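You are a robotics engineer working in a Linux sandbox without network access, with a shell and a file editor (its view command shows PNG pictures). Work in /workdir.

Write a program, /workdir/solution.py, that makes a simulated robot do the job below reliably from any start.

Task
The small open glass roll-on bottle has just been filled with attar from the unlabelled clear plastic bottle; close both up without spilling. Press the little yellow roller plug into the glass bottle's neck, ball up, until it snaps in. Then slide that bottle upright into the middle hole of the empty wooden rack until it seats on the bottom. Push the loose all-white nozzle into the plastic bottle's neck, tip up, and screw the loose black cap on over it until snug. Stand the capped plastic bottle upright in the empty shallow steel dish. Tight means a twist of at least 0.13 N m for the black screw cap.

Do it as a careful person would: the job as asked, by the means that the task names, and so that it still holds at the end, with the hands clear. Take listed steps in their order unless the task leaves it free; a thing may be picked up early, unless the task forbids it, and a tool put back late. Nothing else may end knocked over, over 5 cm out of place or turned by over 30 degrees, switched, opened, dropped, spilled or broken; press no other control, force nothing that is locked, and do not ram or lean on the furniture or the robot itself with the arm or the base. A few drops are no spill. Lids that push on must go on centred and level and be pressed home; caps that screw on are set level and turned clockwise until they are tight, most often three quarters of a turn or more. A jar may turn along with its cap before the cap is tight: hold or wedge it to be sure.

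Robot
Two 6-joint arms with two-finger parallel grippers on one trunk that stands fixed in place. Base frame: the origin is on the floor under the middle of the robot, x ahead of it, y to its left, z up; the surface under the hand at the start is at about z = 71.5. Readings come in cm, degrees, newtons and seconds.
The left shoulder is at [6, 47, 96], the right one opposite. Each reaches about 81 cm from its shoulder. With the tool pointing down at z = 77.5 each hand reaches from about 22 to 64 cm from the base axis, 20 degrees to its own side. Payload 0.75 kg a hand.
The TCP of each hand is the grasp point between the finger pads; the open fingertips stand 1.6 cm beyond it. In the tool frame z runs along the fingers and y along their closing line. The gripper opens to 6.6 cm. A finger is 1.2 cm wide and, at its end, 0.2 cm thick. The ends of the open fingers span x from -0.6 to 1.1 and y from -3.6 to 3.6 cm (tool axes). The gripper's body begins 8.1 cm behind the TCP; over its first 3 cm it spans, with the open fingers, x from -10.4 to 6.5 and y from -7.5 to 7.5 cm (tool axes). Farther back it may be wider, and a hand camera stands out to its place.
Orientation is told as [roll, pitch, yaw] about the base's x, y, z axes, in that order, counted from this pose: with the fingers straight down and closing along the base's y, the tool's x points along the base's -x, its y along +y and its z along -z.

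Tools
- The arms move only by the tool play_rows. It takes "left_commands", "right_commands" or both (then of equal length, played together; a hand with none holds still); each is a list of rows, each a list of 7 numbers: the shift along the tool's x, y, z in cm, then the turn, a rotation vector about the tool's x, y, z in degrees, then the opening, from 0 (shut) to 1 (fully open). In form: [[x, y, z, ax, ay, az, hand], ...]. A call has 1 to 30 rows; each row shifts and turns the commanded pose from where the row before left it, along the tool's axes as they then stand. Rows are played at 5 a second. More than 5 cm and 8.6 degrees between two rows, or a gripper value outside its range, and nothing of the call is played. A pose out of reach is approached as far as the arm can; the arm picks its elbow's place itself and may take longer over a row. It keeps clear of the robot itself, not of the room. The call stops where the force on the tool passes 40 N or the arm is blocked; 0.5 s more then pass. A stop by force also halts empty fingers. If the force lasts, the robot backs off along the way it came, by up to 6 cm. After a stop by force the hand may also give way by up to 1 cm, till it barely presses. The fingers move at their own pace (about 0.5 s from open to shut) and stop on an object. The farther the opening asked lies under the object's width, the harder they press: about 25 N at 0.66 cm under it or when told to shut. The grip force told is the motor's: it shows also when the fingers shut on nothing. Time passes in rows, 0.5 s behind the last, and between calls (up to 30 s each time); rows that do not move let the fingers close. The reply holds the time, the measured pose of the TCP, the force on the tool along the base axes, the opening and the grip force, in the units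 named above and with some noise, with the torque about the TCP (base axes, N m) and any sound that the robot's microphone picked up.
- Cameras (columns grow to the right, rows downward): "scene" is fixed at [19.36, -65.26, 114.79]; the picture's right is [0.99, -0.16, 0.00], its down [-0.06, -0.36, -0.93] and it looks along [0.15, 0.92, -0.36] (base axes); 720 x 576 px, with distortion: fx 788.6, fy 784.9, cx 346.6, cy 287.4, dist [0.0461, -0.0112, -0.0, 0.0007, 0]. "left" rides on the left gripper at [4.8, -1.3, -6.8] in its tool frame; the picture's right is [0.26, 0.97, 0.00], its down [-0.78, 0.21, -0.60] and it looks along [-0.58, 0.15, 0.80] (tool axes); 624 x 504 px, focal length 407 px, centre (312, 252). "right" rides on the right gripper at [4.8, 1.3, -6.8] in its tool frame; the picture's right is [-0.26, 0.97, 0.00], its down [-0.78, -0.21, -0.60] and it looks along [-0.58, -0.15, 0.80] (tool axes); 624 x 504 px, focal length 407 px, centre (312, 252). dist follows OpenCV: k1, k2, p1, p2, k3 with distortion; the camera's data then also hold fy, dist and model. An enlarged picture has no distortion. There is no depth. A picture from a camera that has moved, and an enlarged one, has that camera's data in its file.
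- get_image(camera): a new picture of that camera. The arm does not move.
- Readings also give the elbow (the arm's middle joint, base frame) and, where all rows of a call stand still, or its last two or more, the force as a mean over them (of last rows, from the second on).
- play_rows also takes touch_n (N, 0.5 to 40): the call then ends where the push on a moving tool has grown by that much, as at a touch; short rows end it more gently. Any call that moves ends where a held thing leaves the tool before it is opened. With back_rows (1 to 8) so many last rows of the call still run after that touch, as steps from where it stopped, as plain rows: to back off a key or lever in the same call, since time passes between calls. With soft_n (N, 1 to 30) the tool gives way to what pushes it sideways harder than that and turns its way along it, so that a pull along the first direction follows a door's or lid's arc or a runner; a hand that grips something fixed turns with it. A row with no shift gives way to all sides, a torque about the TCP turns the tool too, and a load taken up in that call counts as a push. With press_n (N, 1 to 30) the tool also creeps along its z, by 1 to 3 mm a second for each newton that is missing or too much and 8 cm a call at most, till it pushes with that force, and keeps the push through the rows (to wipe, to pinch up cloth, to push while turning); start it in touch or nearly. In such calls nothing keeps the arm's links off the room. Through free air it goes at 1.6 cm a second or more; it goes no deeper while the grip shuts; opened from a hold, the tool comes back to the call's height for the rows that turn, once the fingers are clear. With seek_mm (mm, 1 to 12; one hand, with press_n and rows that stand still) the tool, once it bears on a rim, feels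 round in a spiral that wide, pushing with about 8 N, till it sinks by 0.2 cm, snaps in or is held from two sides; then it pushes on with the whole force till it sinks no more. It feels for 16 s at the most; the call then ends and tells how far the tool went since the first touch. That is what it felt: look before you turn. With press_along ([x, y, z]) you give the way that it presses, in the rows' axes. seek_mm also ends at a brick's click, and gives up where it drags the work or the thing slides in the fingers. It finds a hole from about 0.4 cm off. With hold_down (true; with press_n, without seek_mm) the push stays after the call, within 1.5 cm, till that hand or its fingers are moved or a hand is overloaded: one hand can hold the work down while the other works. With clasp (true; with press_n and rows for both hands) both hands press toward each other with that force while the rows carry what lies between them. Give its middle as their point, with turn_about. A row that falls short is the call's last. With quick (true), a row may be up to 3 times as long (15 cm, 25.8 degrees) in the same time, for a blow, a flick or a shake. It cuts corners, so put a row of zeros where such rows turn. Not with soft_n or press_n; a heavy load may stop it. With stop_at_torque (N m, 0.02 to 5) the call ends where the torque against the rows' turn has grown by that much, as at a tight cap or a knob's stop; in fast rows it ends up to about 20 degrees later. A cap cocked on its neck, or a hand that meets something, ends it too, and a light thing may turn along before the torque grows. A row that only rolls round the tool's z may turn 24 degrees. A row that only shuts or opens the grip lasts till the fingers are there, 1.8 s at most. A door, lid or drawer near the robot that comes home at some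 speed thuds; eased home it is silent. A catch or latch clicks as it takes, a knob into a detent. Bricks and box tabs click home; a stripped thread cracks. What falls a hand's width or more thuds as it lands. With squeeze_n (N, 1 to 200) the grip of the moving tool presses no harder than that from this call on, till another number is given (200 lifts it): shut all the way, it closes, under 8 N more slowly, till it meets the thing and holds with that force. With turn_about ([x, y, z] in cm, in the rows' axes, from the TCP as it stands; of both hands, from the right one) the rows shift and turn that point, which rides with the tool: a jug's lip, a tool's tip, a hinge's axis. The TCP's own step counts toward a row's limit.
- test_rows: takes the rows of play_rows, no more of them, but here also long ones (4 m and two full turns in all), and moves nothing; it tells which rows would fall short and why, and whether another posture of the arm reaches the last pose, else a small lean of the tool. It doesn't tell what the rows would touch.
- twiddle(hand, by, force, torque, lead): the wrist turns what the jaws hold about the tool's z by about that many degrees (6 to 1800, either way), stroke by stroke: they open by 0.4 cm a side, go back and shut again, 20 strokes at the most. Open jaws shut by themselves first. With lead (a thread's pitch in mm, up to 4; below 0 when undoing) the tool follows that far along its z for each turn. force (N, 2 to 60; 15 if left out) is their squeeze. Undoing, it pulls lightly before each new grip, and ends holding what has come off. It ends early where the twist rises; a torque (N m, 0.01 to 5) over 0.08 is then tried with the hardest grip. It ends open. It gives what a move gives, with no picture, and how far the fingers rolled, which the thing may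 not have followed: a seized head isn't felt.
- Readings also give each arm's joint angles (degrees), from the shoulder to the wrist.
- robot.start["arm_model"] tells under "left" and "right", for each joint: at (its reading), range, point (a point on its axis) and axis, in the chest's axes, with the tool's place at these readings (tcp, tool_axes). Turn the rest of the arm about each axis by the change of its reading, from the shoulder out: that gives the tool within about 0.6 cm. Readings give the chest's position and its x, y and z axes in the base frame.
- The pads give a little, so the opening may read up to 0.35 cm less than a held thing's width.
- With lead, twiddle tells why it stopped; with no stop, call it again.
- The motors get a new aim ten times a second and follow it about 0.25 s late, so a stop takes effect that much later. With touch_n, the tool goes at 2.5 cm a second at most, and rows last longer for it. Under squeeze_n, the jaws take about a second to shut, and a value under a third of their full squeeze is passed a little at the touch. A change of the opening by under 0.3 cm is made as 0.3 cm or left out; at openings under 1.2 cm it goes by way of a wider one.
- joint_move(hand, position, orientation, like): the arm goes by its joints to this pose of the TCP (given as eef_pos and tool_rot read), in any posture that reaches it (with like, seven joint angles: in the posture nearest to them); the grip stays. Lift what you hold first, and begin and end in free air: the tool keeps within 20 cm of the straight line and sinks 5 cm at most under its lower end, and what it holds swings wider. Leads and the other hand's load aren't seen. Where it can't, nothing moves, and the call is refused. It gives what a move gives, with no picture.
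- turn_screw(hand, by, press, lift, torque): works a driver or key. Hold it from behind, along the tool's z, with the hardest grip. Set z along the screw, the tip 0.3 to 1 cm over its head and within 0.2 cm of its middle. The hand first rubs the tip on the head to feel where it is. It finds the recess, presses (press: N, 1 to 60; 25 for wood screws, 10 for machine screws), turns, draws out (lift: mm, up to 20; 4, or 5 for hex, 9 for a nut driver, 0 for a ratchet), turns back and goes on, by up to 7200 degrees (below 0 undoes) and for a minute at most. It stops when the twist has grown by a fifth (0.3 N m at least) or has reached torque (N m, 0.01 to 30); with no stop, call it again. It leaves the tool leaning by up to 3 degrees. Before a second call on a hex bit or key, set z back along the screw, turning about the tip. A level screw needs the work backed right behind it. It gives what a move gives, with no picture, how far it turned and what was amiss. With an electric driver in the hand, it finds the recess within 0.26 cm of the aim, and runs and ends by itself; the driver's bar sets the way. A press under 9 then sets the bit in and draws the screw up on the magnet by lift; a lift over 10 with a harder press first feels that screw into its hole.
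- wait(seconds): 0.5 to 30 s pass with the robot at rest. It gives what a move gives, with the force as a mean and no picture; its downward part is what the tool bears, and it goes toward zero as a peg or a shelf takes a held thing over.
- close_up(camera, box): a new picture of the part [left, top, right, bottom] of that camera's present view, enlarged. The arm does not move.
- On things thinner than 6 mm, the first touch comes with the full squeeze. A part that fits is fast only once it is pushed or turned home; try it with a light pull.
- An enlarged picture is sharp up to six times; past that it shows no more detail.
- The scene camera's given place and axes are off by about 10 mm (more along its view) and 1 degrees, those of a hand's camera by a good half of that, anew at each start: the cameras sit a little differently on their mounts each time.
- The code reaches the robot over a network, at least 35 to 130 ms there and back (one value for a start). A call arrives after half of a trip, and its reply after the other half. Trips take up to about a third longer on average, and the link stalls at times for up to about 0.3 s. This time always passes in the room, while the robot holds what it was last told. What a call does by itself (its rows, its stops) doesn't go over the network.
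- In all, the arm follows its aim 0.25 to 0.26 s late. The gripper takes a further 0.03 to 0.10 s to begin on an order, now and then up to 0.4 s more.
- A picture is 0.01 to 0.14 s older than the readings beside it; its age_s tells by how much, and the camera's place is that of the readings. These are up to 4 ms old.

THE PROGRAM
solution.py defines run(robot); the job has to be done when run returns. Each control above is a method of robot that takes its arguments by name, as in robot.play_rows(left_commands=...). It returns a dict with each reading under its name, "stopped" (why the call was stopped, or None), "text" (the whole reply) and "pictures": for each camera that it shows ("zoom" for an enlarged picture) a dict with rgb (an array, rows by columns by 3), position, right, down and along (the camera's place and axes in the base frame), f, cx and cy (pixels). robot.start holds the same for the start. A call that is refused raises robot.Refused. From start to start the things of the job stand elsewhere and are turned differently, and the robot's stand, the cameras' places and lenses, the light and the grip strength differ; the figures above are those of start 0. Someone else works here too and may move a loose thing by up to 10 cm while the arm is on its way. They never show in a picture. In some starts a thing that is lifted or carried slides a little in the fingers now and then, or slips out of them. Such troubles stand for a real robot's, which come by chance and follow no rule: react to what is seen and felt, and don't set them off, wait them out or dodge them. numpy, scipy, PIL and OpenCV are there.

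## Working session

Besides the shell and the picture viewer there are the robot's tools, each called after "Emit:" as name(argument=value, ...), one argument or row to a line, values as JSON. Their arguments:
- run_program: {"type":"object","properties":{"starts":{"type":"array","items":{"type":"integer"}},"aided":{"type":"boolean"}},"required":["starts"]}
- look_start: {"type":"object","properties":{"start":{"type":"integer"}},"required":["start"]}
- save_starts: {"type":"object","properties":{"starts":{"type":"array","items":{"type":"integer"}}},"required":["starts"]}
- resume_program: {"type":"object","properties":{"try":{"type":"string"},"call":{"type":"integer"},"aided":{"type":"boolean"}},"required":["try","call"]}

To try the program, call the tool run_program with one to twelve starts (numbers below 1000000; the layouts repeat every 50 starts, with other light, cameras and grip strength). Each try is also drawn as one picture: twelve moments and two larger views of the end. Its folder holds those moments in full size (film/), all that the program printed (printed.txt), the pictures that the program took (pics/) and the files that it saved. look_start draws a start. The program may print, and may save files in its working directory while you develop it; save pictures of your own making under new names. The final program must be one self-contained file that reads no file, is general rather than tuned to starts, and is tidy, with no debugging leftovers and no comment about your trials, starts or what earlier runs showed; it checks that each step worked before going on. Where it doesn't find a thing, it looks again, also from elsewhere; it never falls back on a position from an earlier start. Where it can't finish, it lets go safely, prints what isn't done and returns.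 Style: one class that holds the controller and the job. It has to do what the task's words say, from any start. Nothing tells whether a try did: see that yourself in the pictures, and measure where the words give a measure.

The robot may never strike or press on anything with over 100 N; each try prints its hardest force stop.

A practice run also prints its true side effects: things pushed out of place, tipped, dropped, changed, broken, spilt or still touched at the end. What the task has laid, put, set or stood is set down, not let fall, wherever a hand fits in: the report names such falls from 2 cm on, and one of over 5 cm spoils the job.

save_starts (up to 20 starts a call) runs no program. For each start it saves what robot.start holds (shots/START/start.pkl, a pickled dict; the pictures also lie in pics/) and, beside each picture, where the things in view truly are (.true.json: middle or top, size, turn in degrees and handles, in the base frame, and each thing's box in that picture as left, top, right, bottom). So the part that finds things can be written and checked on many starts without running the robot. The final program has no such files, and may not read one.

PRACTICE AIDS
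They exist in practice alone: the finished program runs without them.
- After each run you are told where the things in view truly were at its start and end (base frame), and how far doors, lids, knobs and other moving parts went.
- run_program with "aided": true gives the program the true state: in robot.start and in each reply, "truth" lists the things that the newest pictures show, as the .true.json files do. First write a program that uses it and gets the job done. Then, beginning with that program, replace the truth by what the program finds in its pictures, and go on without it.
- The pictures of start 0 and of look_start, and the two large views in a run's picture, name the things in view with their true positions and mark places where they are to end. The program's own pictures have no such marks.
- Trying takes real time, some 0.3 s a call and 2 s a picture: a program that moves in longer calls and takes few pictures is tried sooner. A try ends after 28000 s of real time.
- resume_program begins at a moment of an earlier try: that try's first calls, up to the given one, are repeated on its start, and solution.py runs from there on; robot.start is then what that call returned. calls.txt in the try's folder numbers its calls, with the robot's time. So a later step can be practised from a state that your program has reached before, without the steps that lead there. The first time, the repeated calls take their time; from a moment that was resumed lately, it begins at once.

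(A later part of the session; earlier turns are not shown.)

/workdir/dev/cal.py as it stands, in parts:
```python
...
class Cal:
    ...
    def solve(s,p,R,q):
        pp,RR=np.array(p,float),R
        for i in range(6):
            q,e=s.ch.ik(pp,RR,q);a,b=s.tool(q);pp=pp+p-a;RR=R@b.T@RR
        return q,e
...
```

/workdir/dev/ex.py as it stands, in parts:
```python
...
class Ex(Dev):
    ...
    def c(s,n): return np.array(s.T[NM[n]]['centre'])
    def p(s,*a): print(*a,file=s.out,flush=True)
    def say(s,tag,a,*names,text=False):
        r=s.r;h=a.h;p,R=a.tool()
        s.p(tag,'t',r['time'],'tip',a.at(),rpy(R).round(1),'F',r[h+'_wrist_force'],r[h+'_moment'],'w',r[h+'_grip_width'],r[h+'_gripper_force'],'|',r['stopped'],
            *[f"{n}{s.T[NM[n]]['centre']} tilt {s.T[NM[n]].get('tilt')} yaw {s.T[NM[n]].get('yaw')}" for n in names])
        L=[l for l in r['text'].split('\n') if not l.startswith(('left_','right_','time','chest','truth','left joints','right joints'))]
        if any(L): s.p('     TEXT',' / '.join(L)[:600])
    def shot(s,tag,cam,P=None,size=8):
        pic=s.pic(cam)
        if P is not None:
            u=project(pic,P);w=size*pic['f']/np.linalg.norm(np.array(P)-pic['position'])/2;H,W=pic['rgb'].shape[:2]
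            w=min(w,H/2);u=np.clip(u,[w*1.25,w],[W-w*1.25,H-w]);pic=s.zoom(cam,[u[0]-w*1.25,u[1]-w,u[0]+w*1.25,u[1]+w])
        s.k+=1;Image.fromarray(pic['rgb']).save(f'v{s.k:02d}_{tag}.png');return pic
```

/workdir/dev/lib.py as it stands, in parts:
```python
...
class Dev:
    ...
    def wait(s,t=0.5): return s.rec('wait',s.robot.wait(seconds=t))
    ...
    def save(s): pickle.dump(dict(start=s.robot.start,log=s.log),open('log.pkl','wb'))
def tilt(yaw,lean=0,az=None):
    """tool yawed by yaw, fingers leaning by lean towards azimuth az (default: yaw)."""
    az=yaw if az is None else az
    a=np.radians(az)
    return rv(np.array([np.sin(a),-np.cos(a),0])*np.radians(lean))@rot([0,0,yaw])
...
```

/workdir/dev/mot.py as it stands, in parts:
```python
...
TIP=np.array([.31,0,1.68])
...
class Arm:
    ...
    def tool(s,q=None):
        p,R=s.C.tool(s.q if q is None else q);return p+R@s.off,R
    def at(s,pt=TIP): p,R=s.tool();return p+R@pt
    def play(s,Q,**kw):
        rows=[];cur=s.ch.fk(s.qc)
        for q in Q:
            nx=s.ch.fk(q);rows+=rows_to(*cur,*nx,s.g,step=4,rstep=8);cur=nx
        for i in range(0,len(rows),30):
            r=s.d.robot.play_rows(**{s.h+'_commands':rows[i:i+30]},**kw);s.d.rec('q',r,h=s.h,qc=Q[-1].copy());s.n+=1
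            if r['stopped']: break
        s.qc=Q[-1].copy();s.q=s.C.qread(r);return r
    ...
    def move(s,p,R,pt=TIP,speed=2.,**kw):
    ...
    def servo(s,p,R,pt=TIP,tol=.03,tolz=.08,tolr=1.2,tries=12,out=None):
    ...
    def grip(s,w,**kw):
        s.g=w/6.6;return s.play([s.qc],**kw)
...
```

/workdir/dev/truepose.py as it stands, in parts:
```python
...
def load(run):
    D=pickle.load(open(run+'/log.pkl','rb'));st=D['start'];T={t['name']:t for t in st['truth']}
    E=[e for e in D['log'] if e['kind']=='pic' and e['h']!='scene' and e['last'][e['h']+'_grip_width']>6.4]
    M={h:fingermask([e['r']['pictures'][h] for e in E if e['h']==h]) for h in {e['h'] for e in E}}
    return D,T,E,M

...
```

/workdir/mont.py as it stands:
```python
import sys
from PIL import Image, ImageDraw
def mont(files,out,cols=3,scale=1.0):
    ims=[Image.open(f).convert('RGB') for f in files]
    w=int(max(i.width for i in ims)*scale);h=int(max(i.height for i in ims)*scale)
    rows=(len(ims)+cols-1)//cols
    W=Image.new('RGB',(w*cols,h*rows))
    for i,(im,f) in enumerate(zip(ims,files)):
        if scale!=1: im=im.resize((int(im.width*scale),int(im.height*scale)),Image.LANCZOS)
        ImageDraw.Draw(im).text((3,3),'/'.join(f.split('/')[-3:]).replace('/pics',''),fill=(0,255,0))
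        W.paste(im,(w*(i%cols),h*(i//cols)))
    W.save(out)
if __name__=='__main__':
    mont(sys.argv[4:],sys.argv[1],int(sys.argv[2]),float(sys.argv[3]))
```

```bash
cd /workdir && cat $(ls -d runs/* | tail -1)/o.txt
```

```text
z  at [ 0.00  0.00  0.00] [ 0.00  0.00  0.00] aim [ 0.00  0.00  0.00] [ 0.00  0.00  0.00] T [ 0.04  0.38  0.13 -0.12  0.42 -0.01]
z  at [ 0.01  0.01  0.02] [-0.00 -0.00 -0.00] aim [-0.02 -0.03 -0.02] [-0.10  0.12  0.00] T [ 0.08  0.28  0.03 -0.10  0.33  0.00]
x+ at [ 0.03  0.03  0.04] [-0.00 -0.00 -0.00] aim [-0.00  0.01  0.10] [-0.14  0.15  0.00] T [-0.00  0.35  0.88 -0.09  0.13 -0.05]
x+ at [ 0.05  0.05  0.06] [ 0.10 -0.10 -0.00] aim [-0.01  0.03  0.15] [-0.05  0.10  0.01] T [-0.03  0.45  0.88 -0.11  0.06 -0.04]
x+ at [ 0.07  0.06  0.08] [ 0.10 -0.10 -0.00] aim [ 0.02 -0.06  0.20] [-0.11  0.15 -0.06] T [ 0.25  0.64  0.61 -0.10 -0.01  0.00]
x+ at [ 0.08  0.06  0.10] [ 0.10 -0.10 -0.00] aim [ 0.02 -0.04  0.23] [-0.12  0.12 -0.01] T [ 0.13  0.66  0.58 -0.07  0.00 -0.01]
x+ at [ 0.12  0.02  0.12] [ 0.10 -0.10 -0.00] aim [ 0.09 -0.14  0.10] [-0.10  0.09 -0.09] T [ 0.33  0.46 -0.33 -0.07  0.24 -0.02]
x+ at [ 0.13  0.02  0.14] [ 0.20 -0.20 -0.00] aim [ 0.09 -0.07  0.16] [-0.03  0.04 -0.01] T [ 0.16  0.26  0.69 -0.08  0.08  0.01]
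x+ at [ 0.17 -0.01  0.17] [ 0.20 -0.20 -0.00] aim [ 0.15 -0.12  0.24] [-0.14  0.19 -0.03] T [ 0.21  0.02  1.92 -0.07 -0.20  0.01]
x+ at [ 0.26  0.05  0.22] [ 0.30 -0.30 -0.01] aim [ 0.22 -0.07  0.38] [-0.07  0.11 -0.02] T [ 0.21  0.26  2.16 -0.06 -0.34  0.01]
x+ at [ 0.28  0.06  0.24] [ 0.30 -0.30 -0.01] aim [ 0.20 -0.05  0.27] [-0.13  0.15  0.06] T [ 0.07 -0.05  1.67 -0.03 -0.23  0.03]
x+ at [ 0.31  0.07  0.26] [ 0.30 -0.40 -0.01] aim [ 0.23 -0.07  0.23] [-0.15  0.09 -0.02] T [ 0.17 -0.13  1.38 -0.04 -0.19 -0.02]
x+ at [ 0.33  0.05  0.30] [ 0.30 -0.40 -0.01] aim [ 0.26 -0.11  0.21] [-0.12  0.04 -0.03] T [ 0.23 -0.16  0.80 -0.03 -0.04  0.00]
x+ at [ 0.36  0.06  0.32] [ 0.40 -0.40 -0.01] aim [ 0.25 -0.08  0.23] [-0.14  0.27 -0.01] T [ 0.15 -0.51  1.90 -0.06 -0.33  0.00]
y+ at [ 0.41  0.06  0.35] [ 0.40 -0.50 -0.01] aim [ 0.32 -0.07  0.27] [-0.08  0.14 -0.06] T [ 0.19 -0.48  1.90 -0.09 -0.29 -0.02]
y+ at [ 0.43  0.07  0.37] [ 0.40 -0.50 -0.01] aim [ 0.30 -0.07  0.27] [-0.15  0.19 -0.02] T [ 0.10 -0.47  1.62 -0.06 -0.31 -0.03]
y+ at [ 0.51  0.15  0.46] [ 0.50 -0.60 -0.01] aim [ 0.42 -0.03  0.34] [-0.13  0.13 -0.02] T [ 0.22 -0.72  2.22 -0.03 -0.40  0.01]
y+ at [ 0.62  0.22  0.59] [ 0.60 -0.80 -0.01] aim [ 0.46  0.04  0.27] [-0.19  0.18 -0.01] T [ 0.12 -1.33  2.08 -0.04 -0.44 -0.03]
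y+ at [ 0.64  0.24  0.60] [ 0.70 -0.80 -0.01] aim [ 0.45  0.09  0.32] [-0.08  0.11  0.09] T [-0.06 -1.14  1.83 -0.01 -0.40 -0.00]
y+ at [ 0.65  0.25  0.61] [ 0.70 -0.80 -0.01] aim [ 0.45  0.05  0.34] [-0.04  0.06  0.05] T [ 0.07 -0.82  1.01 -0.01 -0.31  0.02]
y+ at [ 0.65  0.25  0.60] [ 0.70 -0.80 -0.01] aim [ 0.44  0.09  0.12] [-0.04  0.05  0.09] T [-0.06 -1.34  0.40 -0.01 -0.05  0.00]
y+ at [ 0.61  0.30  0.59] [ 0.70 -0.80  0.09] aim [ 0.36  0.19  0.06] [-0.05  0.10  0.22] T [-0.23 -1.48  0.28 -0.03 -0.02 -0.03]
y+ at [ 0.61  0.32  0.58] [ 0.70 -0.80  0.09] aim [ 0.35  0.21  0.05] [-0.01  0.14  0.17] T [-0.19 -1.45  0.20 -0.07 -0.03 -0.05]
y+ at [ 0.62  0.33  0.59] [ 0.70 -0.80  0.09] aim [ 0.38  0.27  0.33] [-0.03  0.07  0.23] T [-0.34 -1.05  1.78 -0.03 -0.37 -0.07]
ry at [ 0.63  0.35  0.60] [ 0.70 -0.80  0.09] aim [ 0.40  0.24  0.29] [-0.03  0.12  0.19] T [-0.17 -1.12  1.51 -0.05 -0.35 -0.03]
ry at [ 0.67  0.37  0.59] [ 0.70 -0.80  0.09] aim [ 0.44  0.29  0.29] [ 0.02  0.07  0.18] T [-0.22 -1.04  1.34 -0.07 -0.28 -0.06]
ry at [ 0.67  0.38  0.59] [ 0.70 -0.80  0.09] aim [ 0.42  0.25  0.25] [-0.09  0.11  0.21] T [-0.21 -1.09  1.05 -0.01 -0.30 -0.05]
ry at [ 0.68  0.39  0.59] [ 0.70 -0.80  0.09] aim [ 0.44  0.22  0.21] [-0.07  0.18  0.11] T [-0.02 -1.17  0.86 -0.06 -0.28 -0.06]
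ry at [ 0.54  0.41  0.68] [ 0.60 -0.30 -0.01] aim [ 0.38  0.28  0.24] [-0.19  0.58  0.11] T [-0.08 -1.64  1.74  0.01 -0.22  0.01]
ry at [ 0.57  0.44  0.66] [ 0.60 -0.30 -0.01] aim [ 0.39  0.29  0.27] [-0.26  0.67  0.12] T [-0.08 -1.59  2.14  0.02 -0.41  0.02]
ry at [ 0.59  0.46  0.67] [ 0.60 -0.30 -0.01] aim [ 0.37  0.28  0.20] [-0.31  0.76  0.08] T [-0.06 -1.71  1.68  0.01 -0.38 -0.02]
ry at [ 0.56  0.44  0.68] [ 0.60 -0.20 -0.01] aim [ 0.36  0.26  0.41] [-0.14  0.76  0.01] T [ 0.08 -1.02  1.59 -0.06 -0.42 -0.01]
ry at [ 0.57  0.45  0.68] [ 0.60 -0.20 -0.01] aim [ 0.37  0.24  0.34] [-0.20  0.77  0.00] T [ 0.09 -1.16  1.25 -0.02 -0.35 -0.03]
ry at [ 0.58  0.46  0.68] [ 0.60 -0.20 -0.01] aim [ 0.36  0.27  0.38] [-0.16  0.74  0.02] T [ 0.04 -0.99  1.13 -0.04 -0.35 -0.02]
ry at [ 0.45  0.50  0.67] [ 0.50  0.30 -0.01] aim [ 0.32  0.29  0.31] [-0.24  1.31 -0.11] T [ 0.33 -1.49  2.15 -0.09 -0.40 -0.02]
ry at [ 0.48  0.51  0.68] [ 0.50  0.30 -0.01] aim [ 0.32  0.31  0.27] [-0.23  1.33 -0.05] T [ 0.25 -1.53  1.77 -0.10 -0.35  0.02]
rz at [ 0.50  0.52  0.68] [ 0.50  0.30 -0.01] aim [ 0.32  0.32  0.28] [-0.24  1.34 -0.06] T [ 0.20 -1.47  1.59 -0.10 -0.34 -0.01]
rz at [ 0.50  0.51  0.70] [ 0.50  0.40 -0.01] aim [ 0.32  0.34  0.36] [-0.24  1.41 -0.02] T [ 0.13 -1.41  2.02 -0.09 -0.41 -0.01]
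rz at [ 0.50  0.51  0.70] [ 0.50  0.40 -0.01] aim [ 0.32  0.36  0.21] [-0.13  1.25 -0.02] T [ 0.07 -1.37  0.41 -0.09  0.01 -0.04]
rz at [ 0.52  0.47  0.67] [ 0.50  0.40 -0.31] aim [ 0.33  0.32  0.28] [-0.31  1.42 -0.31] T [ 0.00 -1.57  2.04 -0.04 -0.40 -0.08]
rz at [ 0.53  0.48  0.67] [ 0.50  0.40 -0.41] aim [ 0.30  0.31  0.24] [-0.28  1.37 -0.37] T [-0.03 -1.33  0.84 -0.04 -0.23 -0.05]
rz at [ 0.55  0.49  0.68] [ 0.50  0.40 -0.41] aim [ 0.37  0.30  0.29] [-0.30  1.39 -0.40] T [ 0.10 -1.47  1.75 -0.03 -0.36 -0.03]
rz at [ 0.57  0.50  0.68] [ 0.50  0.40 -0.41] aim [ 0.39  0.31  0.24] [-0.30  1.43 -0.44] T [ 0.14 -1.60  1.59 -0.06 -0.32 -0.05]
rz at [ 0.58  0.53  0.66] [ 0.40  0.50 -0.61] aim [ 0.40  0.34  0.29] [-0.42  1.55 -0.64] T [ 0.14 -1.52  2.09 -0.05 -0.45 -0.05]
wg at [ 0.59  0.54  0.65] [ 0.60  0.59 -1.02] aim [ 0.51  0.35  0.05] [ 0.06  1.31 -1.07] T [ 0.35 -1.64  0.18 -0.08  0.26  0.05]
wg at [ 0.63  0.51  0.64] [ 0.50  0.50 -1.02] aim [ 0.39  0.24  0.33] [-0.39  1.47 -0.92] T [ 0.11 -0.88  0.73  0.04 -0.41  0.03]
wg at [ 0.60  0.54  0.64] [ 0.60  0.60 -0.92] aim [ 0.41  0.44  0.21] [ 0.04  1.37 -0.84] T [-0.08 -1.18  0.42 -0.09  0.03  0.00]
wg at [ 0.65  0.52  0.62] [ 0.50  0.39 -1.21] aim [ 0.34  0.36  0.20] [-0.35  1.40 -0.99] T [-0.26 -1.11  0.29 -0.01 -0.26  0.06]
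wg at [ 0.64  0.51  0.60] [ 0.50  0.39 -1.31] aim [ 0.34  0.26  0.28] [-0.36  1.37 -1.16] T [-0.00 -0.66 -0.09  0.02 -0.32  0.08]
```

```bash
cd /workdir
cat >> dev/mot.py <<'EOF'
    K=np.array([150,160,290,45,48,80.])
    def torque(s):
        r=s.d.r;h=s.h;p,Rt,J,P,Ax=s.ch.fk(s.q,True)
        F=np.array(r.get(h+'_mean force',r[h+'_wrist_force']));M=np.array(r[h+'_moment'])
        return np.r_[(np.cross(Ax,P[4]-P)@F/100)[:3],(Ax@M)[3:]]
    def push(s,p,R,F,pt=TIP,n=2,hold=1,**kw):
        """aim at p with a downward force F on top of the friction."""
        qr=s.C.solve(np.array(p)-R@(pt+s.off),R,s.q)[0];_,R1,J,_,_=s.ch.fk(qr,True);J=J.copy();J[:3]+=np.cross(J[3:].T,R1@pt).T
        dn=np.linalg.solve(J,[0,0,-1,0,0,0]);lag=s.mid+s.band*np.clip(dn/5e-3,-1,1)
        qc=qr+lag+J[2]*-F/100/s.K
        return s.play([s.qc+(qc-s.qc)*(i+1)/n for i in range(n)]+[qc]*hold,**kw)
EOF
cat > solution.py <<'EOF'
import sys; sys.path.insert(0,'/workdir/dev')
from ex import *
def run(robot):
    d=Ex(robot);h='left';S=0 if d.c('plug')[0]>40 else 2
    d.jm('right',[25,-45,100],R0);R=tilt(-40 if S==0 else -55);pl=d.c('plug');gl=d.c('glass')
    d.jm(h,[pl[0],pl[1],88],R);a=Arm(d,h,S);a.grip(3.)
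    a.move([pl[0],pl[1],75],R);a.servo([pl[0],pl[1],74],R,tol=.05,tolz=.3)
    a.move([pl[0],pl[1],72.5],R,speed=.5);a.servo([pl[0],pl[1],72.4],R,tol=.06,tolz=.06)
    a.grip(0);d.say('grip',a,'plug');off=np.r_[pl[:2],71.5]-a.at();pt=TIP+a.tool()[1].T@off
    a.move([pl[0],pl[1],81],R,pt)
    a.move([gl[0],gl[1],79],R,pt);a.servo([gl[0],gl[1],78.45],R,pt,tol=.05,tolz=.12);d.shot('over',h,a.at(),5);d.say('over',a,'plug','glass')
    for F in (0,0,0,2,4,6,8,11,14,17,20,24,28):
        z=a.at(pt)[2];a.push([gl[0],gl[1],z-.2],R,F,pt);d.say('F%d'%F,a,'plug','glass');d.p('      ',a.at(pt)-np.r_[gl[:2],78.1],a.torque())
        if F in(0,8,28): d.shot('p',h,a.at(),5)
    a.push([gl[0],gl[1],a.at(pt)[2]],R,0,pt);d.say('rel',a,'plug','glass');a.grip(3);d.say('open',a,'plug','glass');a.move([gl[0],gl[1],81],R,pt,speed=1);d.shot('end',h,[gl[0],gl[1],78],5);d.say('end',a,'plug','glass')
    d.save()
EOF
```

```text
(no output)
```

Emit:
run_program(
  starts=[0,2],
  aided=true,
)

```text
start 0: the program ran to its end; ended at 45 s after 54 calls; force stops 1, the hardest at 47 N; side effects: vial/roller was not pressed home; picture: runs/015_start0/film.png
truly, at the start (base frame, cm): roller plug middle [43.0, 11.0, 72.3], turned -90.0 degrees; roll-on bottle middle [44.4, 16.1, 74.8], turned 35.0 degrees; third rack hole top [53.0, 11.0, 72.3], turned -90.0 degrees; plain plastic bottle middle [30.7, 6.2, 76.1], turned 74.0 degrees; steel drip dish middle [49.5, -6.0, 72.4], turned -90.0 degrees; black screw cap middle [38.0, -11.0, 72.8], turned -90.0 degrees; white nozzle middle [38.0, 15.0, 72.6], turned -90.0 degrees; bottle rack middle [53.0, 11.0, 73.0], turned -90.0 degrees; tester card middle [58.0, -14.0, 71.5], turned -95.0 degrees; felt pen middle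 [56.4, 26.1, 71.9], turned 8.0 degrees; syringe middle [63.5, 27.2, 72.4], turned -96.0 degrees; syringe plunger middle [63.4, 25.4, 72.4], slid to -0.0 (shut 0.0, open 5.8); gold cap middle [55.0, 50.2, 73.0], turned -90.0 degrees; small glass beaker middle [59.0, -28.0, 74.4], turned -90.0 degrees; gold cap middle [57.5, 51.0, 73.0], turned -90.0 degrees; gold cap middle [56.0, 53.1, 73.0], turned -90.0 degrees
truly, at the end (base frame, cm): roller plug middle [40.0, -0.6, 72.1], turned -34.0 degrees; roll-on bottle middle [44.5, 16.0, 74.8], turned 35.0 degrees; third rack hole top [53.0, 11.0, 72.3], turned -90.0 degrees; plain plastic bottle middle [30.7, 6.2, 76.1], turned 74.0 degrees; steel drip dish middle [49.5, -6.0, 72.4], turned -90.0 degrees; bottle rack middle [53.0, 11.0, 73.0], turned -90.0 degrees; felt pen middle [56.4, 26.1, 71.9], turned 8.0 degrees; syringe plunger middle [63.4, 25.4, 72.4], slid to -0.0 (shut 0.0, open 5.8); syringe middle [63.5, 27.2, 72.4], turned -96.0 degrees; tester card middle [36.0, -50.0, 71.5], turned -90.0 degrees; black screw cap middle [38.0, -11.0, 72.8], turned -90.0 degrees; tester card middle [58.0, -14.0, 71.5], turned -95.0 degrees; kitchen scale tare button middle [54.9, -61.0, 73.4], slid to -0.0 (shut 0.0, open 0.2)
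truly, parts that move: syringe plunger slides from 0 (shut) to 58 (open) mm: -0 at the start, -0 to -0 on the way, -0 at the end; kitchen scale tare button slides from 0 (shut) to 2 (open) mm: -0 at the start, -0 to -0 on the way, -0 at the end
jm right [ 25 -45 100] [0. 0. 0.] -> [25.05, -44.92, 99.78] [0.0, 1.1, 0.1] [8.5, 3.1, 5.2] 2.1 None
jm left [43. 11. 88.] [  0.   0. -40.] -> [42.62, 11.53, 87.31] [0.1, 1.5, -39.6] [-14.2, 13.3, -0.3] 3.5 None

start 2: the program ran to its end; ended at 50 s after 54 calls; force stops 1, the hardest at 42 N; side effects: vial/roller was not pressed home; picture: runs/015_start2/film.png
truly, at the start (base frame, cm): roller plug middle [38.0, 11.0, 72.3], turned -90.0 degrees; roll-on bottle middle [31.4, 4.3, 74.8], turned -174.0 degrees; third rack hole top [48.0, 11.0, 72.3], turned -90.0 degrees; plain plastic bottle middle [28.3, -2.3, 76.1], turned 171.0 degrees; steel drip dish middle [44.1, -6.0, 72.4], turned 89.0 degrees; black screw cap middle [33.0, -11.0, 72.8], turned -90.0 degrees; white nozzle middle [33.0, 15.0, 72.6], turned -90.0 degrees; tester card middle [53.0, -14.0, 71.5], turned -95.0 degrees; small glass beaker middle [54.0, -28.0, 74.4], turned -90.0 degrees; bottle rack middle [48.0, 11.0, 73.0], turned -90.0 degrees; small steel funnel middle [64.0, -23.5, 73.5], turned -90.0 degrees
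truly, at the end (base frame, cm): roller plug middle [46.2, 0.1, 72.1], turned 153.0 degrees; roll-on bottle middle [31.5, 4.2, 74.8], turned -175.0 degrees; third rack hole top [48.0, 11.0, 72.3], turned -90.0 degrees; plain plastic bottle middle [28.3, -2.3, 76.1], turned 171.0 degrees; steel drip dish middle [44.1, -6.0, 72.4], turned 89.0 degrees; white nozzle middle [33.0, 15.0, 72.6], turned -90.0 degrees; black screw cap middle [33.0, -11.0, 72.8], turned -90.0 degrees; bottle rack middle [48.0, 11.0, 73.0], turned -90.0 degrees; tester card middle [31.0, -50.0, 71.5], turned -90.0 degrees; tester card middle [53.0, -14.0, 71.5], turned -95.0 degrees; felt pen middle [51.4, 26.1, 71.9], turned 8.0 degrees; syringe plunger middle [58.4, 25.3, 72.4], slid to -0.0 (shut 0.0, open 5.8); kitchen scale tare button middle [49.9, -61.0, 73.4], slid to -0.0 (shut 0.0, open 0.2); small glass beaker middle [54.0, -28.0, 74.4], turned -90.0 degrees; sponge middle [56.0, -39.5, 72.8]; small steel funnel middle [64.0, -23.5, 73.5], turned -90.0 degrees
truly, parts that move: kitchen scale tare button slides from 0 (shut) to 2 (open) mm: -0 at the start, -0 to -0 on the way, -0 at the end; syringe plunger slides from 0 (shut) to 58 (open) mm: -0 at the start, -0 to -0 on the way, -0 at the end
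jm right [ 25 -45 100] [0. 0. 0.] -> [25.07, -44.92, 99.69] [-0.2, 1.2, -0.1] [12.7, 4.0, 5.4] 2.1 None
jm left [38. 11. 88.] [  0.   0. -55.] -> [37.87, 10.97, 87.84] [-0.2, 0.5, -54.9] [2.2, -3.7, 5.3] 3.8 None
```

```bash
cd /workdir && for r in $(ls -d runs/* | tail -2); do cut -c1-260 $r/o.txt | sed 's/ yaw [-0-9.]*//g'; done
```

```text
grip t 17.2 tip [42.94 10.93 72.4 ] [ -0.3   0.  -39.9] F [4.3, -3.8, 0.1] [0.17, 0.05, -0.04] w 1.08 24.6 | None plug[43.0, 10.9, 72.3] tilt 0
over t 24.2 tip [44.36 15.98 79.46] [ -0.5   0.6 -39.7] F [-0.8, 1.3, -5.2] [-0.06, -0.2, 0.01] w 1.08 25.0 | None plug[44.4, 16.0, 79.4] tilt 1 glass[44.4, 16.1, 74.8] tilt 0
F0 t 25.6 tip [44.42 16.03 79.04] [ -0.3  -0.1 -39.7] F [7.9, -5.6, 2.9] [0.22, 0.4, 0.01] w 1.08 24.9 | None plug[44.4, 16.0, 79.0] tilt 0 glass[44.4, 16.1, 74.8] tilt 0
       [0.08 0.01 0.04] [-0.19 -1.   -2.17  0.07  0.45  0.03]
F0 t 27.1 tip [44.52 15.92 78.99] [ -0.3  -0.6 -39.8] F [1.3, -0.8, 4.5] [0.21, 0.43, 0.01] w 1.08 25.1 | None plug[44.5, 15.9, 78.9] tilt 1 glass[44.4, 16.1, 74.8] tilt 0
       [ 0.19 -0.11 -0.01] [-0.08 -2.18 -1.4   0.09  0.47  0.03]
F0 t 28.5 tip [44.5  15.92 78.96] [ -0.3  -0.5 -39.8] F [-4.9, 4.5, 5.6] [0.09, 0.24, 0.02] w 1.08 24.7 | None plug[44.5, 15.9, 78.9] tilt 1 glass[44.4, 16.1, 74.8] tilt 0
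       [ 0.17 -0.11 -0.04] [-0.29 -3.1  -0.49  0.08  0.25  0.03]
F2 t 29.9 tip [44.54 15.91 78.96] [ -0.3  -0.6 -39.8] F [-1.5, -0.2, 9.9] [0.24, 0.48, -0.01] w 1.08 25.4 | None plug[44.6, 15.9, 78.9] tilt 1 glass[44.4, 16.1, 74.8] tilt 0
       [ 0.21 -0.12 -0.04] [ 0.54 -4.99 -2.44  0.08  0.53  0.01]
F4 t 31.1 tip [44.57 15.9  78.95] [ -0.1  -0.7 -39.9] F [-1.8, 0.7, 12.9] [0.01, 0.24, 0.02] w 1.08 25.2 | None plug[44.6, 15.9, 78.9] tilt 0 glass[44.4, 16.1, 74.8] tilt 0
       [ 0.25 -0.13 -0.05] [ 0.27 -6.53 -3.11  0.13  0.2   0.03]
F6 t 32.3 tip [44.57 15.91 78.95] [ -0.1  -0.7 -39.9] F [0.4, -0.8, 15.3] [0.1, 0.23, -0.01] w 1.08 25.1 | None plug[44.6, 15.9, 78.9] tilt 0 glass[44.4, 16.1, 74.8] tilt 0
       [ 0.25 -0.12 -0.05] [ 0.19 -7.6  -4.12  0.05  0.24 -0.  ]
F8 t 33.4 tip [44.57 15.91 78.94] [  0.   -0.7 -39.9] F [3.8, -3.5, 19.3] [0.39, 0.28, -0.1] w 1.08 25.0 | None plug[44.6, 15.9, 78.9] tilt 0 glass[44.4, 16.1, 74.8] tilt 0
       [ 0.25 -0.12 -0.05] [ 0.22 -9.4  -5.81 -0.17  0.46 -0.08]
F11 t 34.9 tip [44.59 15.91 78.95] [  0.   -0.7 -39.9] F [0.4, -1.1, 21.6] [0.14, 0.24, -0.04] w 1.08 25.2 | None plug[44.6, 15.9, 78.9] tilt 0 glass[44.4, 16.1, 74.8] tilt 0
       [ 0.27 -0.12 -0.04] [  0.31 -10.75  -5.8    0.01   0.28  -0.03]
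F14 t 36.0 tip [44.58 15.93 78.86] [  0.   -0.8 -40.1] F [-2.5, 1.2, 23.5] [-0.07, -0.21, -0.04] w 1.08 25.0 | None plug[44.6, 15.9, 78.9] tilt 0 glass[44.4, 16.1, 74.8] tilt 0
       [ 0.25 -0.1  -0.13] [  0.29 -11.85  -5.74  -0.08  -0.21  -0.05]
F17 t 37.2 tip [44.33 16.15 78.16] [ -0.    0.3 -40.2] F [-8.6, 5.7, 23.1] [-0.02, -0.15, -0.06] w 1.08 24.8 | None plug[44.3, 16.1, 78.7] tilt 21 glass[44.5, 16.0, 74.8] tilt 0
       [-0.    0.13 -0.83] [  0.37 -11.94  -4.44  -0.1   -0.13  -0.06]
F20 t 38.4 tip [44.51 15.98 78.13] [ -0.   -0.4 -40.2] F [-4.7, 3.1, 33.3] [0.18, 0.19, -0.03] w 1.08 24.5 | None plug[44.5, 16.0, 78.7] tilt 22 glass[44.6, 15.9, 74.8] tilt 2
       [ 0.19 -0.05 -0.87] [  0.21 -16.85  -7.78  -0.04   0.26  -0.02]
F24 t 39.8 tip [44.58 15.92 78.2 ] [  0.   -0.5 -40.2] F [-4.7, 3.1, 0.4] [-0.18, -0.12, 0.01] w 1.07 24.7 | stopped in row 3 (left hand): the force on the tool passed its limit at 47 N (the readings are from after the stop); the commanded pose is now the meas
     TEXT stops so far: 1, the hardest at 47 N / stopped in row 3 (left hand): the force on the tool passed its limit at 47 N (the readings are from after the stop); the commanded pose is now the measured one
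       [ 0.25 -0.11 -0.8 ] [ 0.21 -0.41  0.74  0.06 -0.2   0.  ]
F28 t 41.0 tip [44.62 15.89 78.2 ] [ -0.1  -0.8 -40.2] F [3.8, -3.6, 7.6] [0.0, -0.18, -0.01] w 1.07 25.1 | None plug[44.6, 15.9, 78.8] tilt 22 glass[44.7, 15.9, 74.8] tilt 3
     TEXT stops so far: 1, the hardest at 47 N
       [ 0.3  -0.14 -0.8 ] [ 0.26 -3.6  -2.76 -0.1  -0.14 -0.01]
rel t 42.4 tip [45.39 15.22 81.16] [ -0.   -4.  -40.2] F [-1.3, 2.0, -9.1] [-0.28, -0.37, 0.02] w 1.07 24.7 | None plug[45.3, 15.3, 81.7] tilt 25 glass[44.5, 16.0, 74.8] tilt 0
     TEXT stops so far: 1, the hardest at 47 N
open t 43.4 tip [45.41 15.23 81.32] [ -0.   -4.  -40.2] F [-2.8, 2.5, -8.4] [-0.21, -0.38, -0.06] w 2.97 0.0 | None plug[40.3, 1.2, 72.1] tilt 163 glass[44.5, 16.0, 74.8] tilt 0
     TEXT stops so far: 1, the hardest at 47 N
end t 44.5 tip [45.62 15.1  87.2 ] [  0.1  -6.8 -40.1] F [-2.6, 2.5, -8.2] [-0.33, -0.3, 0.0] w 2.97 0.0 | None plug[40.0, -0.6, 72.1] tilt 80 glass[44.5, 16.0, 74.8] tilt 0
     TEXT stops so far: 1, the hardest at 47 N
grip t 18.4 tip [38.   11.01 72.48] [  0.3   0.2 -55.2] F [3.5, -4.4, 3.7] [0.26, 0.21, 0.07] w 0.84 32.8 | None plug[38.0, 11.0, 72.3] tilt 0
over t 27.4 tip [31.41  4.35 79.51] [ -0.    0.1 -55. ] F [4.2, -5.0, -5.7] [-0.38, -0.08, 0.03] w 0.84 33.2 | None plug[31.4, 4.3, 79.3] tilt 0 glass[31.4, 4.3, 74.8] tilt 0
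F0 t 29.1 tip [31.3   4.33 79.27] [  0.1   0.2 -54.8] F [-3.8, 7.3, 3.4] [-0.3, -0.1, 0.02] w 0.84 32.9 | None plug[31.3, 4.3, 79.1] tilt 0 glass[31.4, 4.3, 74.8] tilt 0
       [-0.1   0.03  0.19] [-0.22 -2.1   0.27  0.07 -0.31  0.02]
F0 t 30.8 tip [31.25  4.33 79.2 ] [  0.1   0.3 -54.8] F [-0.7, 0.7, 4.7] [0.25, 0.27, 0.01] w 0.84 33.3 | None plug[31.3, 4.3, 79.0] tilt 0 glass[31.4, 4.3, 74.8] tilt 0
       [-0.16  0.02  0.12] [ 0.12 -2.41 -1.1   0.1   0.35 -0.  ]
F0 t 32.6 tip [31.23  4.38 79.06] [  0.1   0.4 -54.8] F [-1.4, 2.8, 6.5] [0.2, 0.28, 0.04] w 0.84 33.1 | None plug[31.2, 4.4, 78.9] tilt 0 glass[31.4, 4.3, 74.8] tilt 0
       [-0.17  0.07 -0.02] [-0.11 -3.41 -1.26  0.14  0.31  0.03]
F2 t 34.2 tip [31.35  4.21 79.08] [  0.1  -0.1 -54.8] F [-1.5, 1.7, 10.6] [-0.17, -0.05, 0.03] w 0.84 33.3 | None plug[31.3, 4.2, 78.9] tilt 1 glass[31.4, 4.2, 74.8] tilt 1
       [-0.05 -0.1   0.  ] [ 0.22 -5.44 -2.47  0.05 -0.17  0.03]
F4 t 35.5 tip [31.34  4.21 79.07] [  0.1  -0.1 -54.8] F [-0.4, -0.1, 12.9] [0.06, -0.01, -0.04] w 0.84 32.8 | None plug[31.3, 4.2, 78.9] tilt 1 glass[31.4, 4.2, 74.8] tilt 1
       [-0.06 -0.1  -0.01] [ 0.2  -6.5  -3.38 -0.05  0.05 -0.04]
F6 t 36.8 tip [31.32  4.21 79.07] [  0.   -0.1 -54.8] F [0.1, -1.8, 16.9] [0.09, 0.01, -0.03] w 0.84 33.1 | None plug[31.3, 4.2, 78.9] tilt 1 glass[31.4, 4.2, 74.8] tilt 1
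       [-0.07 -0.11 -0.01] [ 0.42 -8.43 -4.68 -0.05  0.08 -0.03]
F8 t 38.1 tip [31.34  4.19 79.07] [ -0.   -0.2 -54.8] F [-3.0, 6.1, 18.4] [-0.17, -0.19, -0.04] w 0.84 33.3 | None plug[31.3, 4.2, 78.9] tilt 2 glass[31.5, 4.2, 74.8] tilt 1
       [-0.05 -0.12 -0.01] [-0.26 -9.57 -3.87 -0.09 -0.24 -0.03]
F11 t 39.9 tip [31.34  4.2  79.06] [ -0.   -0.2 -54.8] F [0.6, -0.9, 24.1] [0.01, 0.22, 0.06] w 0.87 33.0 | None plug[31.3, 4.2, 78.9] tilt 2 glass[31.5, 4.2, 74.8] tilt 1
       [-0.05 -0.11 -0.02] [ -0.03 -12.08  -6.5    0.19   0.12   0.05]
F14 t 41.1 tip [31.35  4.22 79.05] [ -0.   -0.2 -54.8] F [6.2, -9.2, 28.3] [0.21, 0.33, 0.02] w 0.87 33.3 | None plug[31.3, 4.2, 78.9] tilt 2 glass[31.5, 4.2, 74.8] tilt 0
       [-0.04 -0.09 -0.03] [ -0.33 -13.73  -9.04   0.16   0.35   0.01]
F17 t 42.4 tip [31.35  4.24 79.05] [ -0.   -0.1 -54.8] F [-4.0, 7.8, 29.1] [-0.28, -0.04, 0.03] w 0.87 32.9 | None plug[31.3, 4.2, 78.9] tilt 2 glass[31.5, 4.2, 74.8] tilt 0
       [-0.05 -0.07 -0.03] [ -0.27 -15.04  -6.4    0.11  -0.26   0.03]
F20 t 43.6 tip [31.37  4.24 79.05] [ -0.   -0.1 -54.8] F [0.5, -1.4, 35.7] [0.23, 0.13, 0.03] w 0.87 33.5 | None plug[31.3, 4.2, 78.9] tilt 2 glass[31.5, 4.2, 74.8] tilt 0
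       [-0.03 -0.07 -0.03] [  0.14 -17.9   -9.61   0.01   0.26   0.03]
F24 t 44.9 tip [31.37  4.24 79.05] [ -0.   -0.2 -54.8] F [-2.5, 3.3, 38.6] [-0.26, 0.09, 0.02] w 0.87 33.3 | None plug[31.3, 4.2, 78.9] tilt 2 glass[31.5, 4.2, 74.8] tilt 0
       [-0.02 -0.07 -0.03] [  0.24 -19.6   -9.56   0.19  -0.18   0.02]
F28 t 45.9 tip [31.36  4.21 79.04] [ -0.1  -0.2 -54.7] F [3.0, -4.8, 2.5] [0.26, 0.1, -0.01] w 0.87 33.2 | stopped in row 2 (left hand): the force on the tool passed its limit at 42 N (the readings are from after the stop); the commanded pose is now the measur
     TEXT stops so far: 1, the hardest at 42 N / stopped in row 2 (left hand): the force on the tool passed its limit at 42 N (the readings are from after the stop); the commanded pose is now the measured one
       [-0.04 -0.11 -0.04] [-0.07 -1.   -1.47 -0.05  0.27 -0.01]
rel t 47.6 tip [32.13  3.07 82.82] [ -0.3  -4.3 -54.7] F [-0.5, 0.1, -8.2] [-0.1, -0.06, 0.0] w 0.87 32.9 | None plug[32.1, 3.1, 82.6] tilt 3 glass[31.5, 4.2, 74.8] tilt 0
     TEXT stops so far: 1, the hardest at 42 N
open t 48.9 tip [32.14  3.02 82.93] [ -0.2  -4.5 -54.6] F [6.3, -7.3, -5.5] [0.31, 0.27, 0.04] w 2.96 0.0 | None plug[45.8, -1.2, 72.1] tilt 140 glass[31.5, 4.2, 74.8] tilt 0
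     TEXT stops so far: 1, the hardest at 42 N
end t 50.0 tip [32.2   2.88 86.31] [ -0.4  -5.1 -54.6] F [0.5, -0.6, -6.1] [-0.35, -0.2, 0.0] w 2.96 0.0 | None plug[46.2, 0.1, 72.1] tilt 80 glass[31.5, 4.2, 74.8] tilt 0
     TEXT stops so far: 1, the hardest at 42 N
```

```bash
cd /workdir
python3 - <<'EOF'
import pickle
D=pickle.load(open('runs/015_start2/log.pkl','rb'))
for e in D['log']:
    if e['kind']=='zoom':
        print([t for t in e['r']['truth'] if 'roll' in t['name']]);break
EOF
python3 mont.py m1.png 3 0.8 runs/015_start2/v0[123]* runs/015_start0/v0[124]*
```

```text
[{'name': 'roller plug', 'centre': [31.4, 4.3, 79.3], 'size': [1.2, 1.2, 1.6], 'yaw': -90.0, 'tilt': 0, 'foot_top_z': [78.6, 80.1]}, {'name': 'roll-on bottle', 'centre': [31.4, 4.3, 74.8], 'size': [1.8, 1.8, 6.6], 'yaw': -174.0, 'tilt': 0, 'foot_top_z': [71.5, 78.1]}]
```

View /workdir/m1.png

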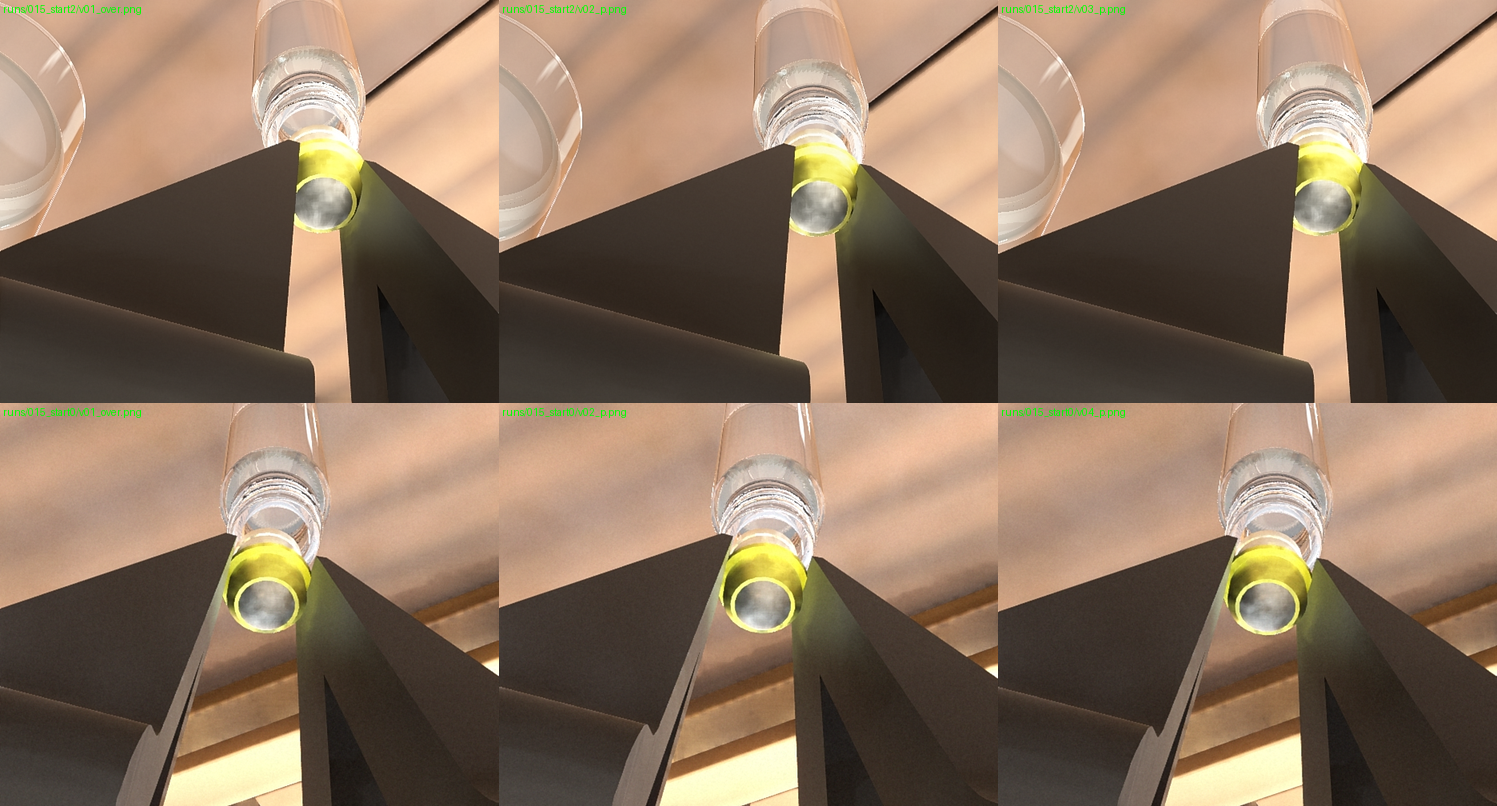

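```bash
cd /workdir
cat > solution.py <<'EOF'
import sys; sys.path.insert(0,'/workdir/dev')
from ex import *
def run(robot):
    d=Ex(robot);h='left';S=0 if d.c('plug')[0]>40 else 2;y0=-40 if S==0 else -55
    d.jm('right',[25,-45,100],R0);R=tilt(y0);pl=d.c('plug');gl=d.c('glass')
    d.jm(h,[pl[0],pl[1],88],R);a=Arm(d,h,S);a.grip(4.)
    for n,top in(('glass',78.1),('plastic',80.65)):
        c=d.c(n)
        for yaw,dz,dx in((y0,3,1.5),(y0+60,2,1.),(y0+120,1.5,0),(y0,1,0)):
            R=tilt(yaw);a.move([c[0],c[1],84],R);a.move(np.r_[c[:2],top+dz]+R[:,0]*-dx,R);d.wait(.5);d.shot(n,h,np.r_[c[:2],top-.5],3.5 if n=='glass' else 5)
        a.move([c[0],c[1],86],R)
    R=tilt(y0)
    for n,z in(('plug',72.52),('nozzle',72.9)):
        pl=d.c(n);a.move([pl[0],pl[1],84],R);a.grip(3.5)
        a.move([pl[0],pl[1],75],R);a.servo([pl[0],pl[1],74.3],R,tol=.08,tolz=.3);d.wait(.5);d.shot(n,h,pl,3.5)
        a.move([pl[0],pl[1],z+.1],R,speed=.5);a.servo([pl[0],pl[1],z if n=='plug' else 72.2],R,tol=.08,tolz=.06)
        a.grip(0);d.wait(.5);d.say('grip',a,n);d.shot(n,h,pl,3.5);a.grip(3.5);a.move([pl[0],pl[1],84],R)
    d.save()
EOF
```

```text
(no output)
```

Emit:
run_program(
  starts=[0,2],
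  aided=true,
)

```text
start 0: the program ran to its end; ended at 91 s after 88 calls; force stops 0; side effects: none; picture: runs/016_start0/film.png
truly, at the start (base frame, cm): roller plug middle [43.0, 11.0, 72.3], turned -90.0 degrees; roll-on bottle middle [44.4, 16.1, 74.8], turned 35.0 degrees; third rack hole top [53.0, 11.0, 72.3], turned -90.0 degrees; plain plastic bottle middle [30.7, 6.2, 76.1], turned 74.0 degrees; steel drip dish middle [49.5, -6.0, 72.4], turned -90.0 degrees; black screw cap middle [38.0, -11.0, 72.8], turned -90.0 degrees; white nozzle middle [38.0, 15.0, 72.6], turned -90.0 degrees; bottle rack middle [53.0, 11.0, 73.0], turned -90.0 degrees; tester card middle [58.0, -14.0, 71.5], turned -95.0 degrees; felt pen middle [56.4, 26.1, 71.9], turned 8.0 degrees; syringe middle [63.5, 27.2, 72.4], turned -96.0 degrees; syringe plunger middle [63.4, 25.4, 72.4], slid to -0.0 (shut 0.0, open 5.8); gold cap middle [55.0, 50.2, 73.0], turned -90.0 degrees; small glass beaker middle [59.0, -28.0, 74.4], turned -90.0 degrees; gold cap middle [57.5, 51.0, 73.0], turned -90.0 degrees; gold cap middle [56.0, 53.1, 73.0], turned -90.0 degrees
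truly, at the end (base frame, cm): roller plug middle [43.0, 11.0, 72.3], turned -90.0 degrees; roll-on bottle middle [44.4, 16.1, 74.8], turned 35.0 degrees; plain plastic bottle middle [30.7, 6.2, 76.1], turned 74.0 degrees; steel drip dish middle [49.5, -6.0, 72.4], turned -90.0 degrees; white nozzle middle [37.9, 14.8, 72.6], turned -90.0 degrees; bottle rack middle [53.0, 11.0, 73.0], turned -90.0 degrees; black screw cap middle [38.0, -11.0, 72.8], turned -90.0 degrees; tester card middle [36.0, -50.0, 71.5], turned -90.0 degrees; tester card middle [58.0, -14.0, 71.5], turned -95.0 degrees; kitchen scale tare button middle [54.9, -61.0, 73.4], slid to -0.0 (shut 0.0, open 0.2)
truly, parts that move: syringe plunger slides from 0 (shut) to 58 (open) mm: -0 at the start, -0 to -0 on the way, -0 at the end; kitchen scale tare button slides from 0 (shut) to 2 (open) mm: -0 at the start, -0 to -0 on the way, -0 at the end
jm right [ 25 -45 100] [0. 0. 0.] -> [25.05, -44.92, 99.78] [0.0, 1.1, 0.1] [8.5, 3.1, 5.2] 2.1 None
jm left [43. 11. 88.] [  0.   0. -40.] -> [42.62, 11.53, 87.31] [0.1, 1.5, -39.6] [-14.2, 13.3, -0.3] 3.5 None

start 2: the program ran to its end; ended at 96 s after 82 calls; force stops 0; side effects: none; picture: runs/016_start2/film.png
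truly, at the start (base frame, cm): roller plug middle [38.0, 11.0, 72.3], turned -90.0 degrees; roll-on bottle middle [31.4, 4.3, 74.8], turned -174.0 degrees; third rack hole top [48.0, 11.0, 72.3], turned -90.0 degrees; plain plastic bottle middle [28.3, -2.3, 76.1], turned 171.0 degrees; steel drip dish middle [44.1, -6.0, 72.4], turned 89.0 degrees; black screw cap middle [33.0, -11.0, 72.8], turned -90.0 degrees; white nozzle middle [33.0, 15.0, 72.6], turned -90.0 degrees; tester card middle [53.0, -14.0, 71.5], turned -95.0 degrees; small glass beaker middle [54.0, -28.0, 74.4], turned -90.0 degrees; bottle rack middle [48.0, 11.0, 73.0], turned -90.0 degrees; small steel funnel middle [64.0, -23.5, 73.5], turned -90.0 degrees
truly, at the end (base frame, cm): roller plug middle [38.1, 10.9, 72.3], turned -90.0 degrees; roll-on bottle middle [31.4, 4.3, 74.8], turned -174.0 degrees; third rack hole top [48.0, 11.0, 72.3], turned -90.0 degrees; plain plastic bottle middle [28.3, -2.3, 76.1], turned 171.0 degrees; steel drip dish middle [44.1, -6.0, 72.4], turned 89.0 degrees; white nozzle middle [33.1, 15.0, 72.6], turned -90.0 degrees; bottle rack middle [48.0, 11.0, 73.0], turned -90.0 degrees; felt pen middle [51.4, 26.1, 71.9], turned 8.0 degrees; black screw cap middle [33.0, -11.0, 72.8], turned -90.0 degrees; tester card middle [31.0, -50.0, 71.5], turned -90.0 degrees; syringe plunger middle [58.4, 25.3, 72.4], slid to -0.0 (shut 0.0, open 5.8); tester card middle [53.0, -14.0, 71.5], turned -95.0 degrees; kitchen scale tare button middle [49.9, -61.0, 73.4], slid to -0.0 (shut 0.0, open 0.2); sponge middle [56.0, -39.5, 72.8]; small glass beaker middle [54.0, -28.0, 74.4], turned -90.0 degrees; kitchen scale middle [58.5, -55.5, 72.4], turned -90.0 degrees
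truly, parts that move: kitchen scale tare button slides from 0 (shut) to 2 (open) mm: -0 at the start, -0 to -0 on the way, -0 at the end; syringe plunger slides from 0 (shut) to 58 (open) mm: -0 at the start, -0 to -0 on the way, -0 at the end
jm right [ 25 -45 100] [0. 0. 0.] -> [25.1, -44.87, 99.73] [-0.2, 1.1, -0.1] [12.8, 4.1, 5.3] 2.1 None
jm left [38. 11. 88.] [  0.   0. -55.] -> [37.84, 11.0, 87.89] [-0.2, 0.5, -55.0] [2.2, -3.7, 5.3] 3.8 None
```

```bash
cd /workdir && cat runs/016_start?/o.txt | cut -c1-200; python3 mont.py m1.png 3 0.85 runs/016_start0/v0[1458]* runs/016_start2/v0[26]*  runs/016_start2/v1[02]* runs/016_start0/v11*
```

```text
grip t 73.1 tip [42.97 10.98 72.56] [ -0.1  -0.1 -40. ] F [-8.6, 6.9, 5.2] [0.02, 0.12, 0.05] w 0.88 25.1 | None plug[43.0, 11.0, 72.3] tilt 0 yaw -90.0
grip t 87.6 tip [37.85 14.86 72.19] [ -0.4  -0.1 -40.1] F [-5.6, 4.3, 5.5] [0.23, 0.17, -0.08] w 1.81 25.0 | None nozzle[37.9, 14.8, 72.6] tilt 0 yaw -90.0
grip t 74.3 tip [38.06 10.92 72.6 ] [ -0.1  -0.5 -55.1] F [7.8, -8.1, 0.5] [0.25, 0.25, 0.05] w 0.84 32.5 | None plug[38.1, 10.9, 72.3] tilt 0 yaw -90.0
grip t 91.2 tip [33.07 14.92 72.19] [  0.   -0.1 -55.1] F [-5.8, 6.3, 6.1] [0.23, 0.22, 0.11] w 1.8 32.9 | None nozzle[33.1, 15.0, 72.6] tilt 0 yaw -90.0
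```

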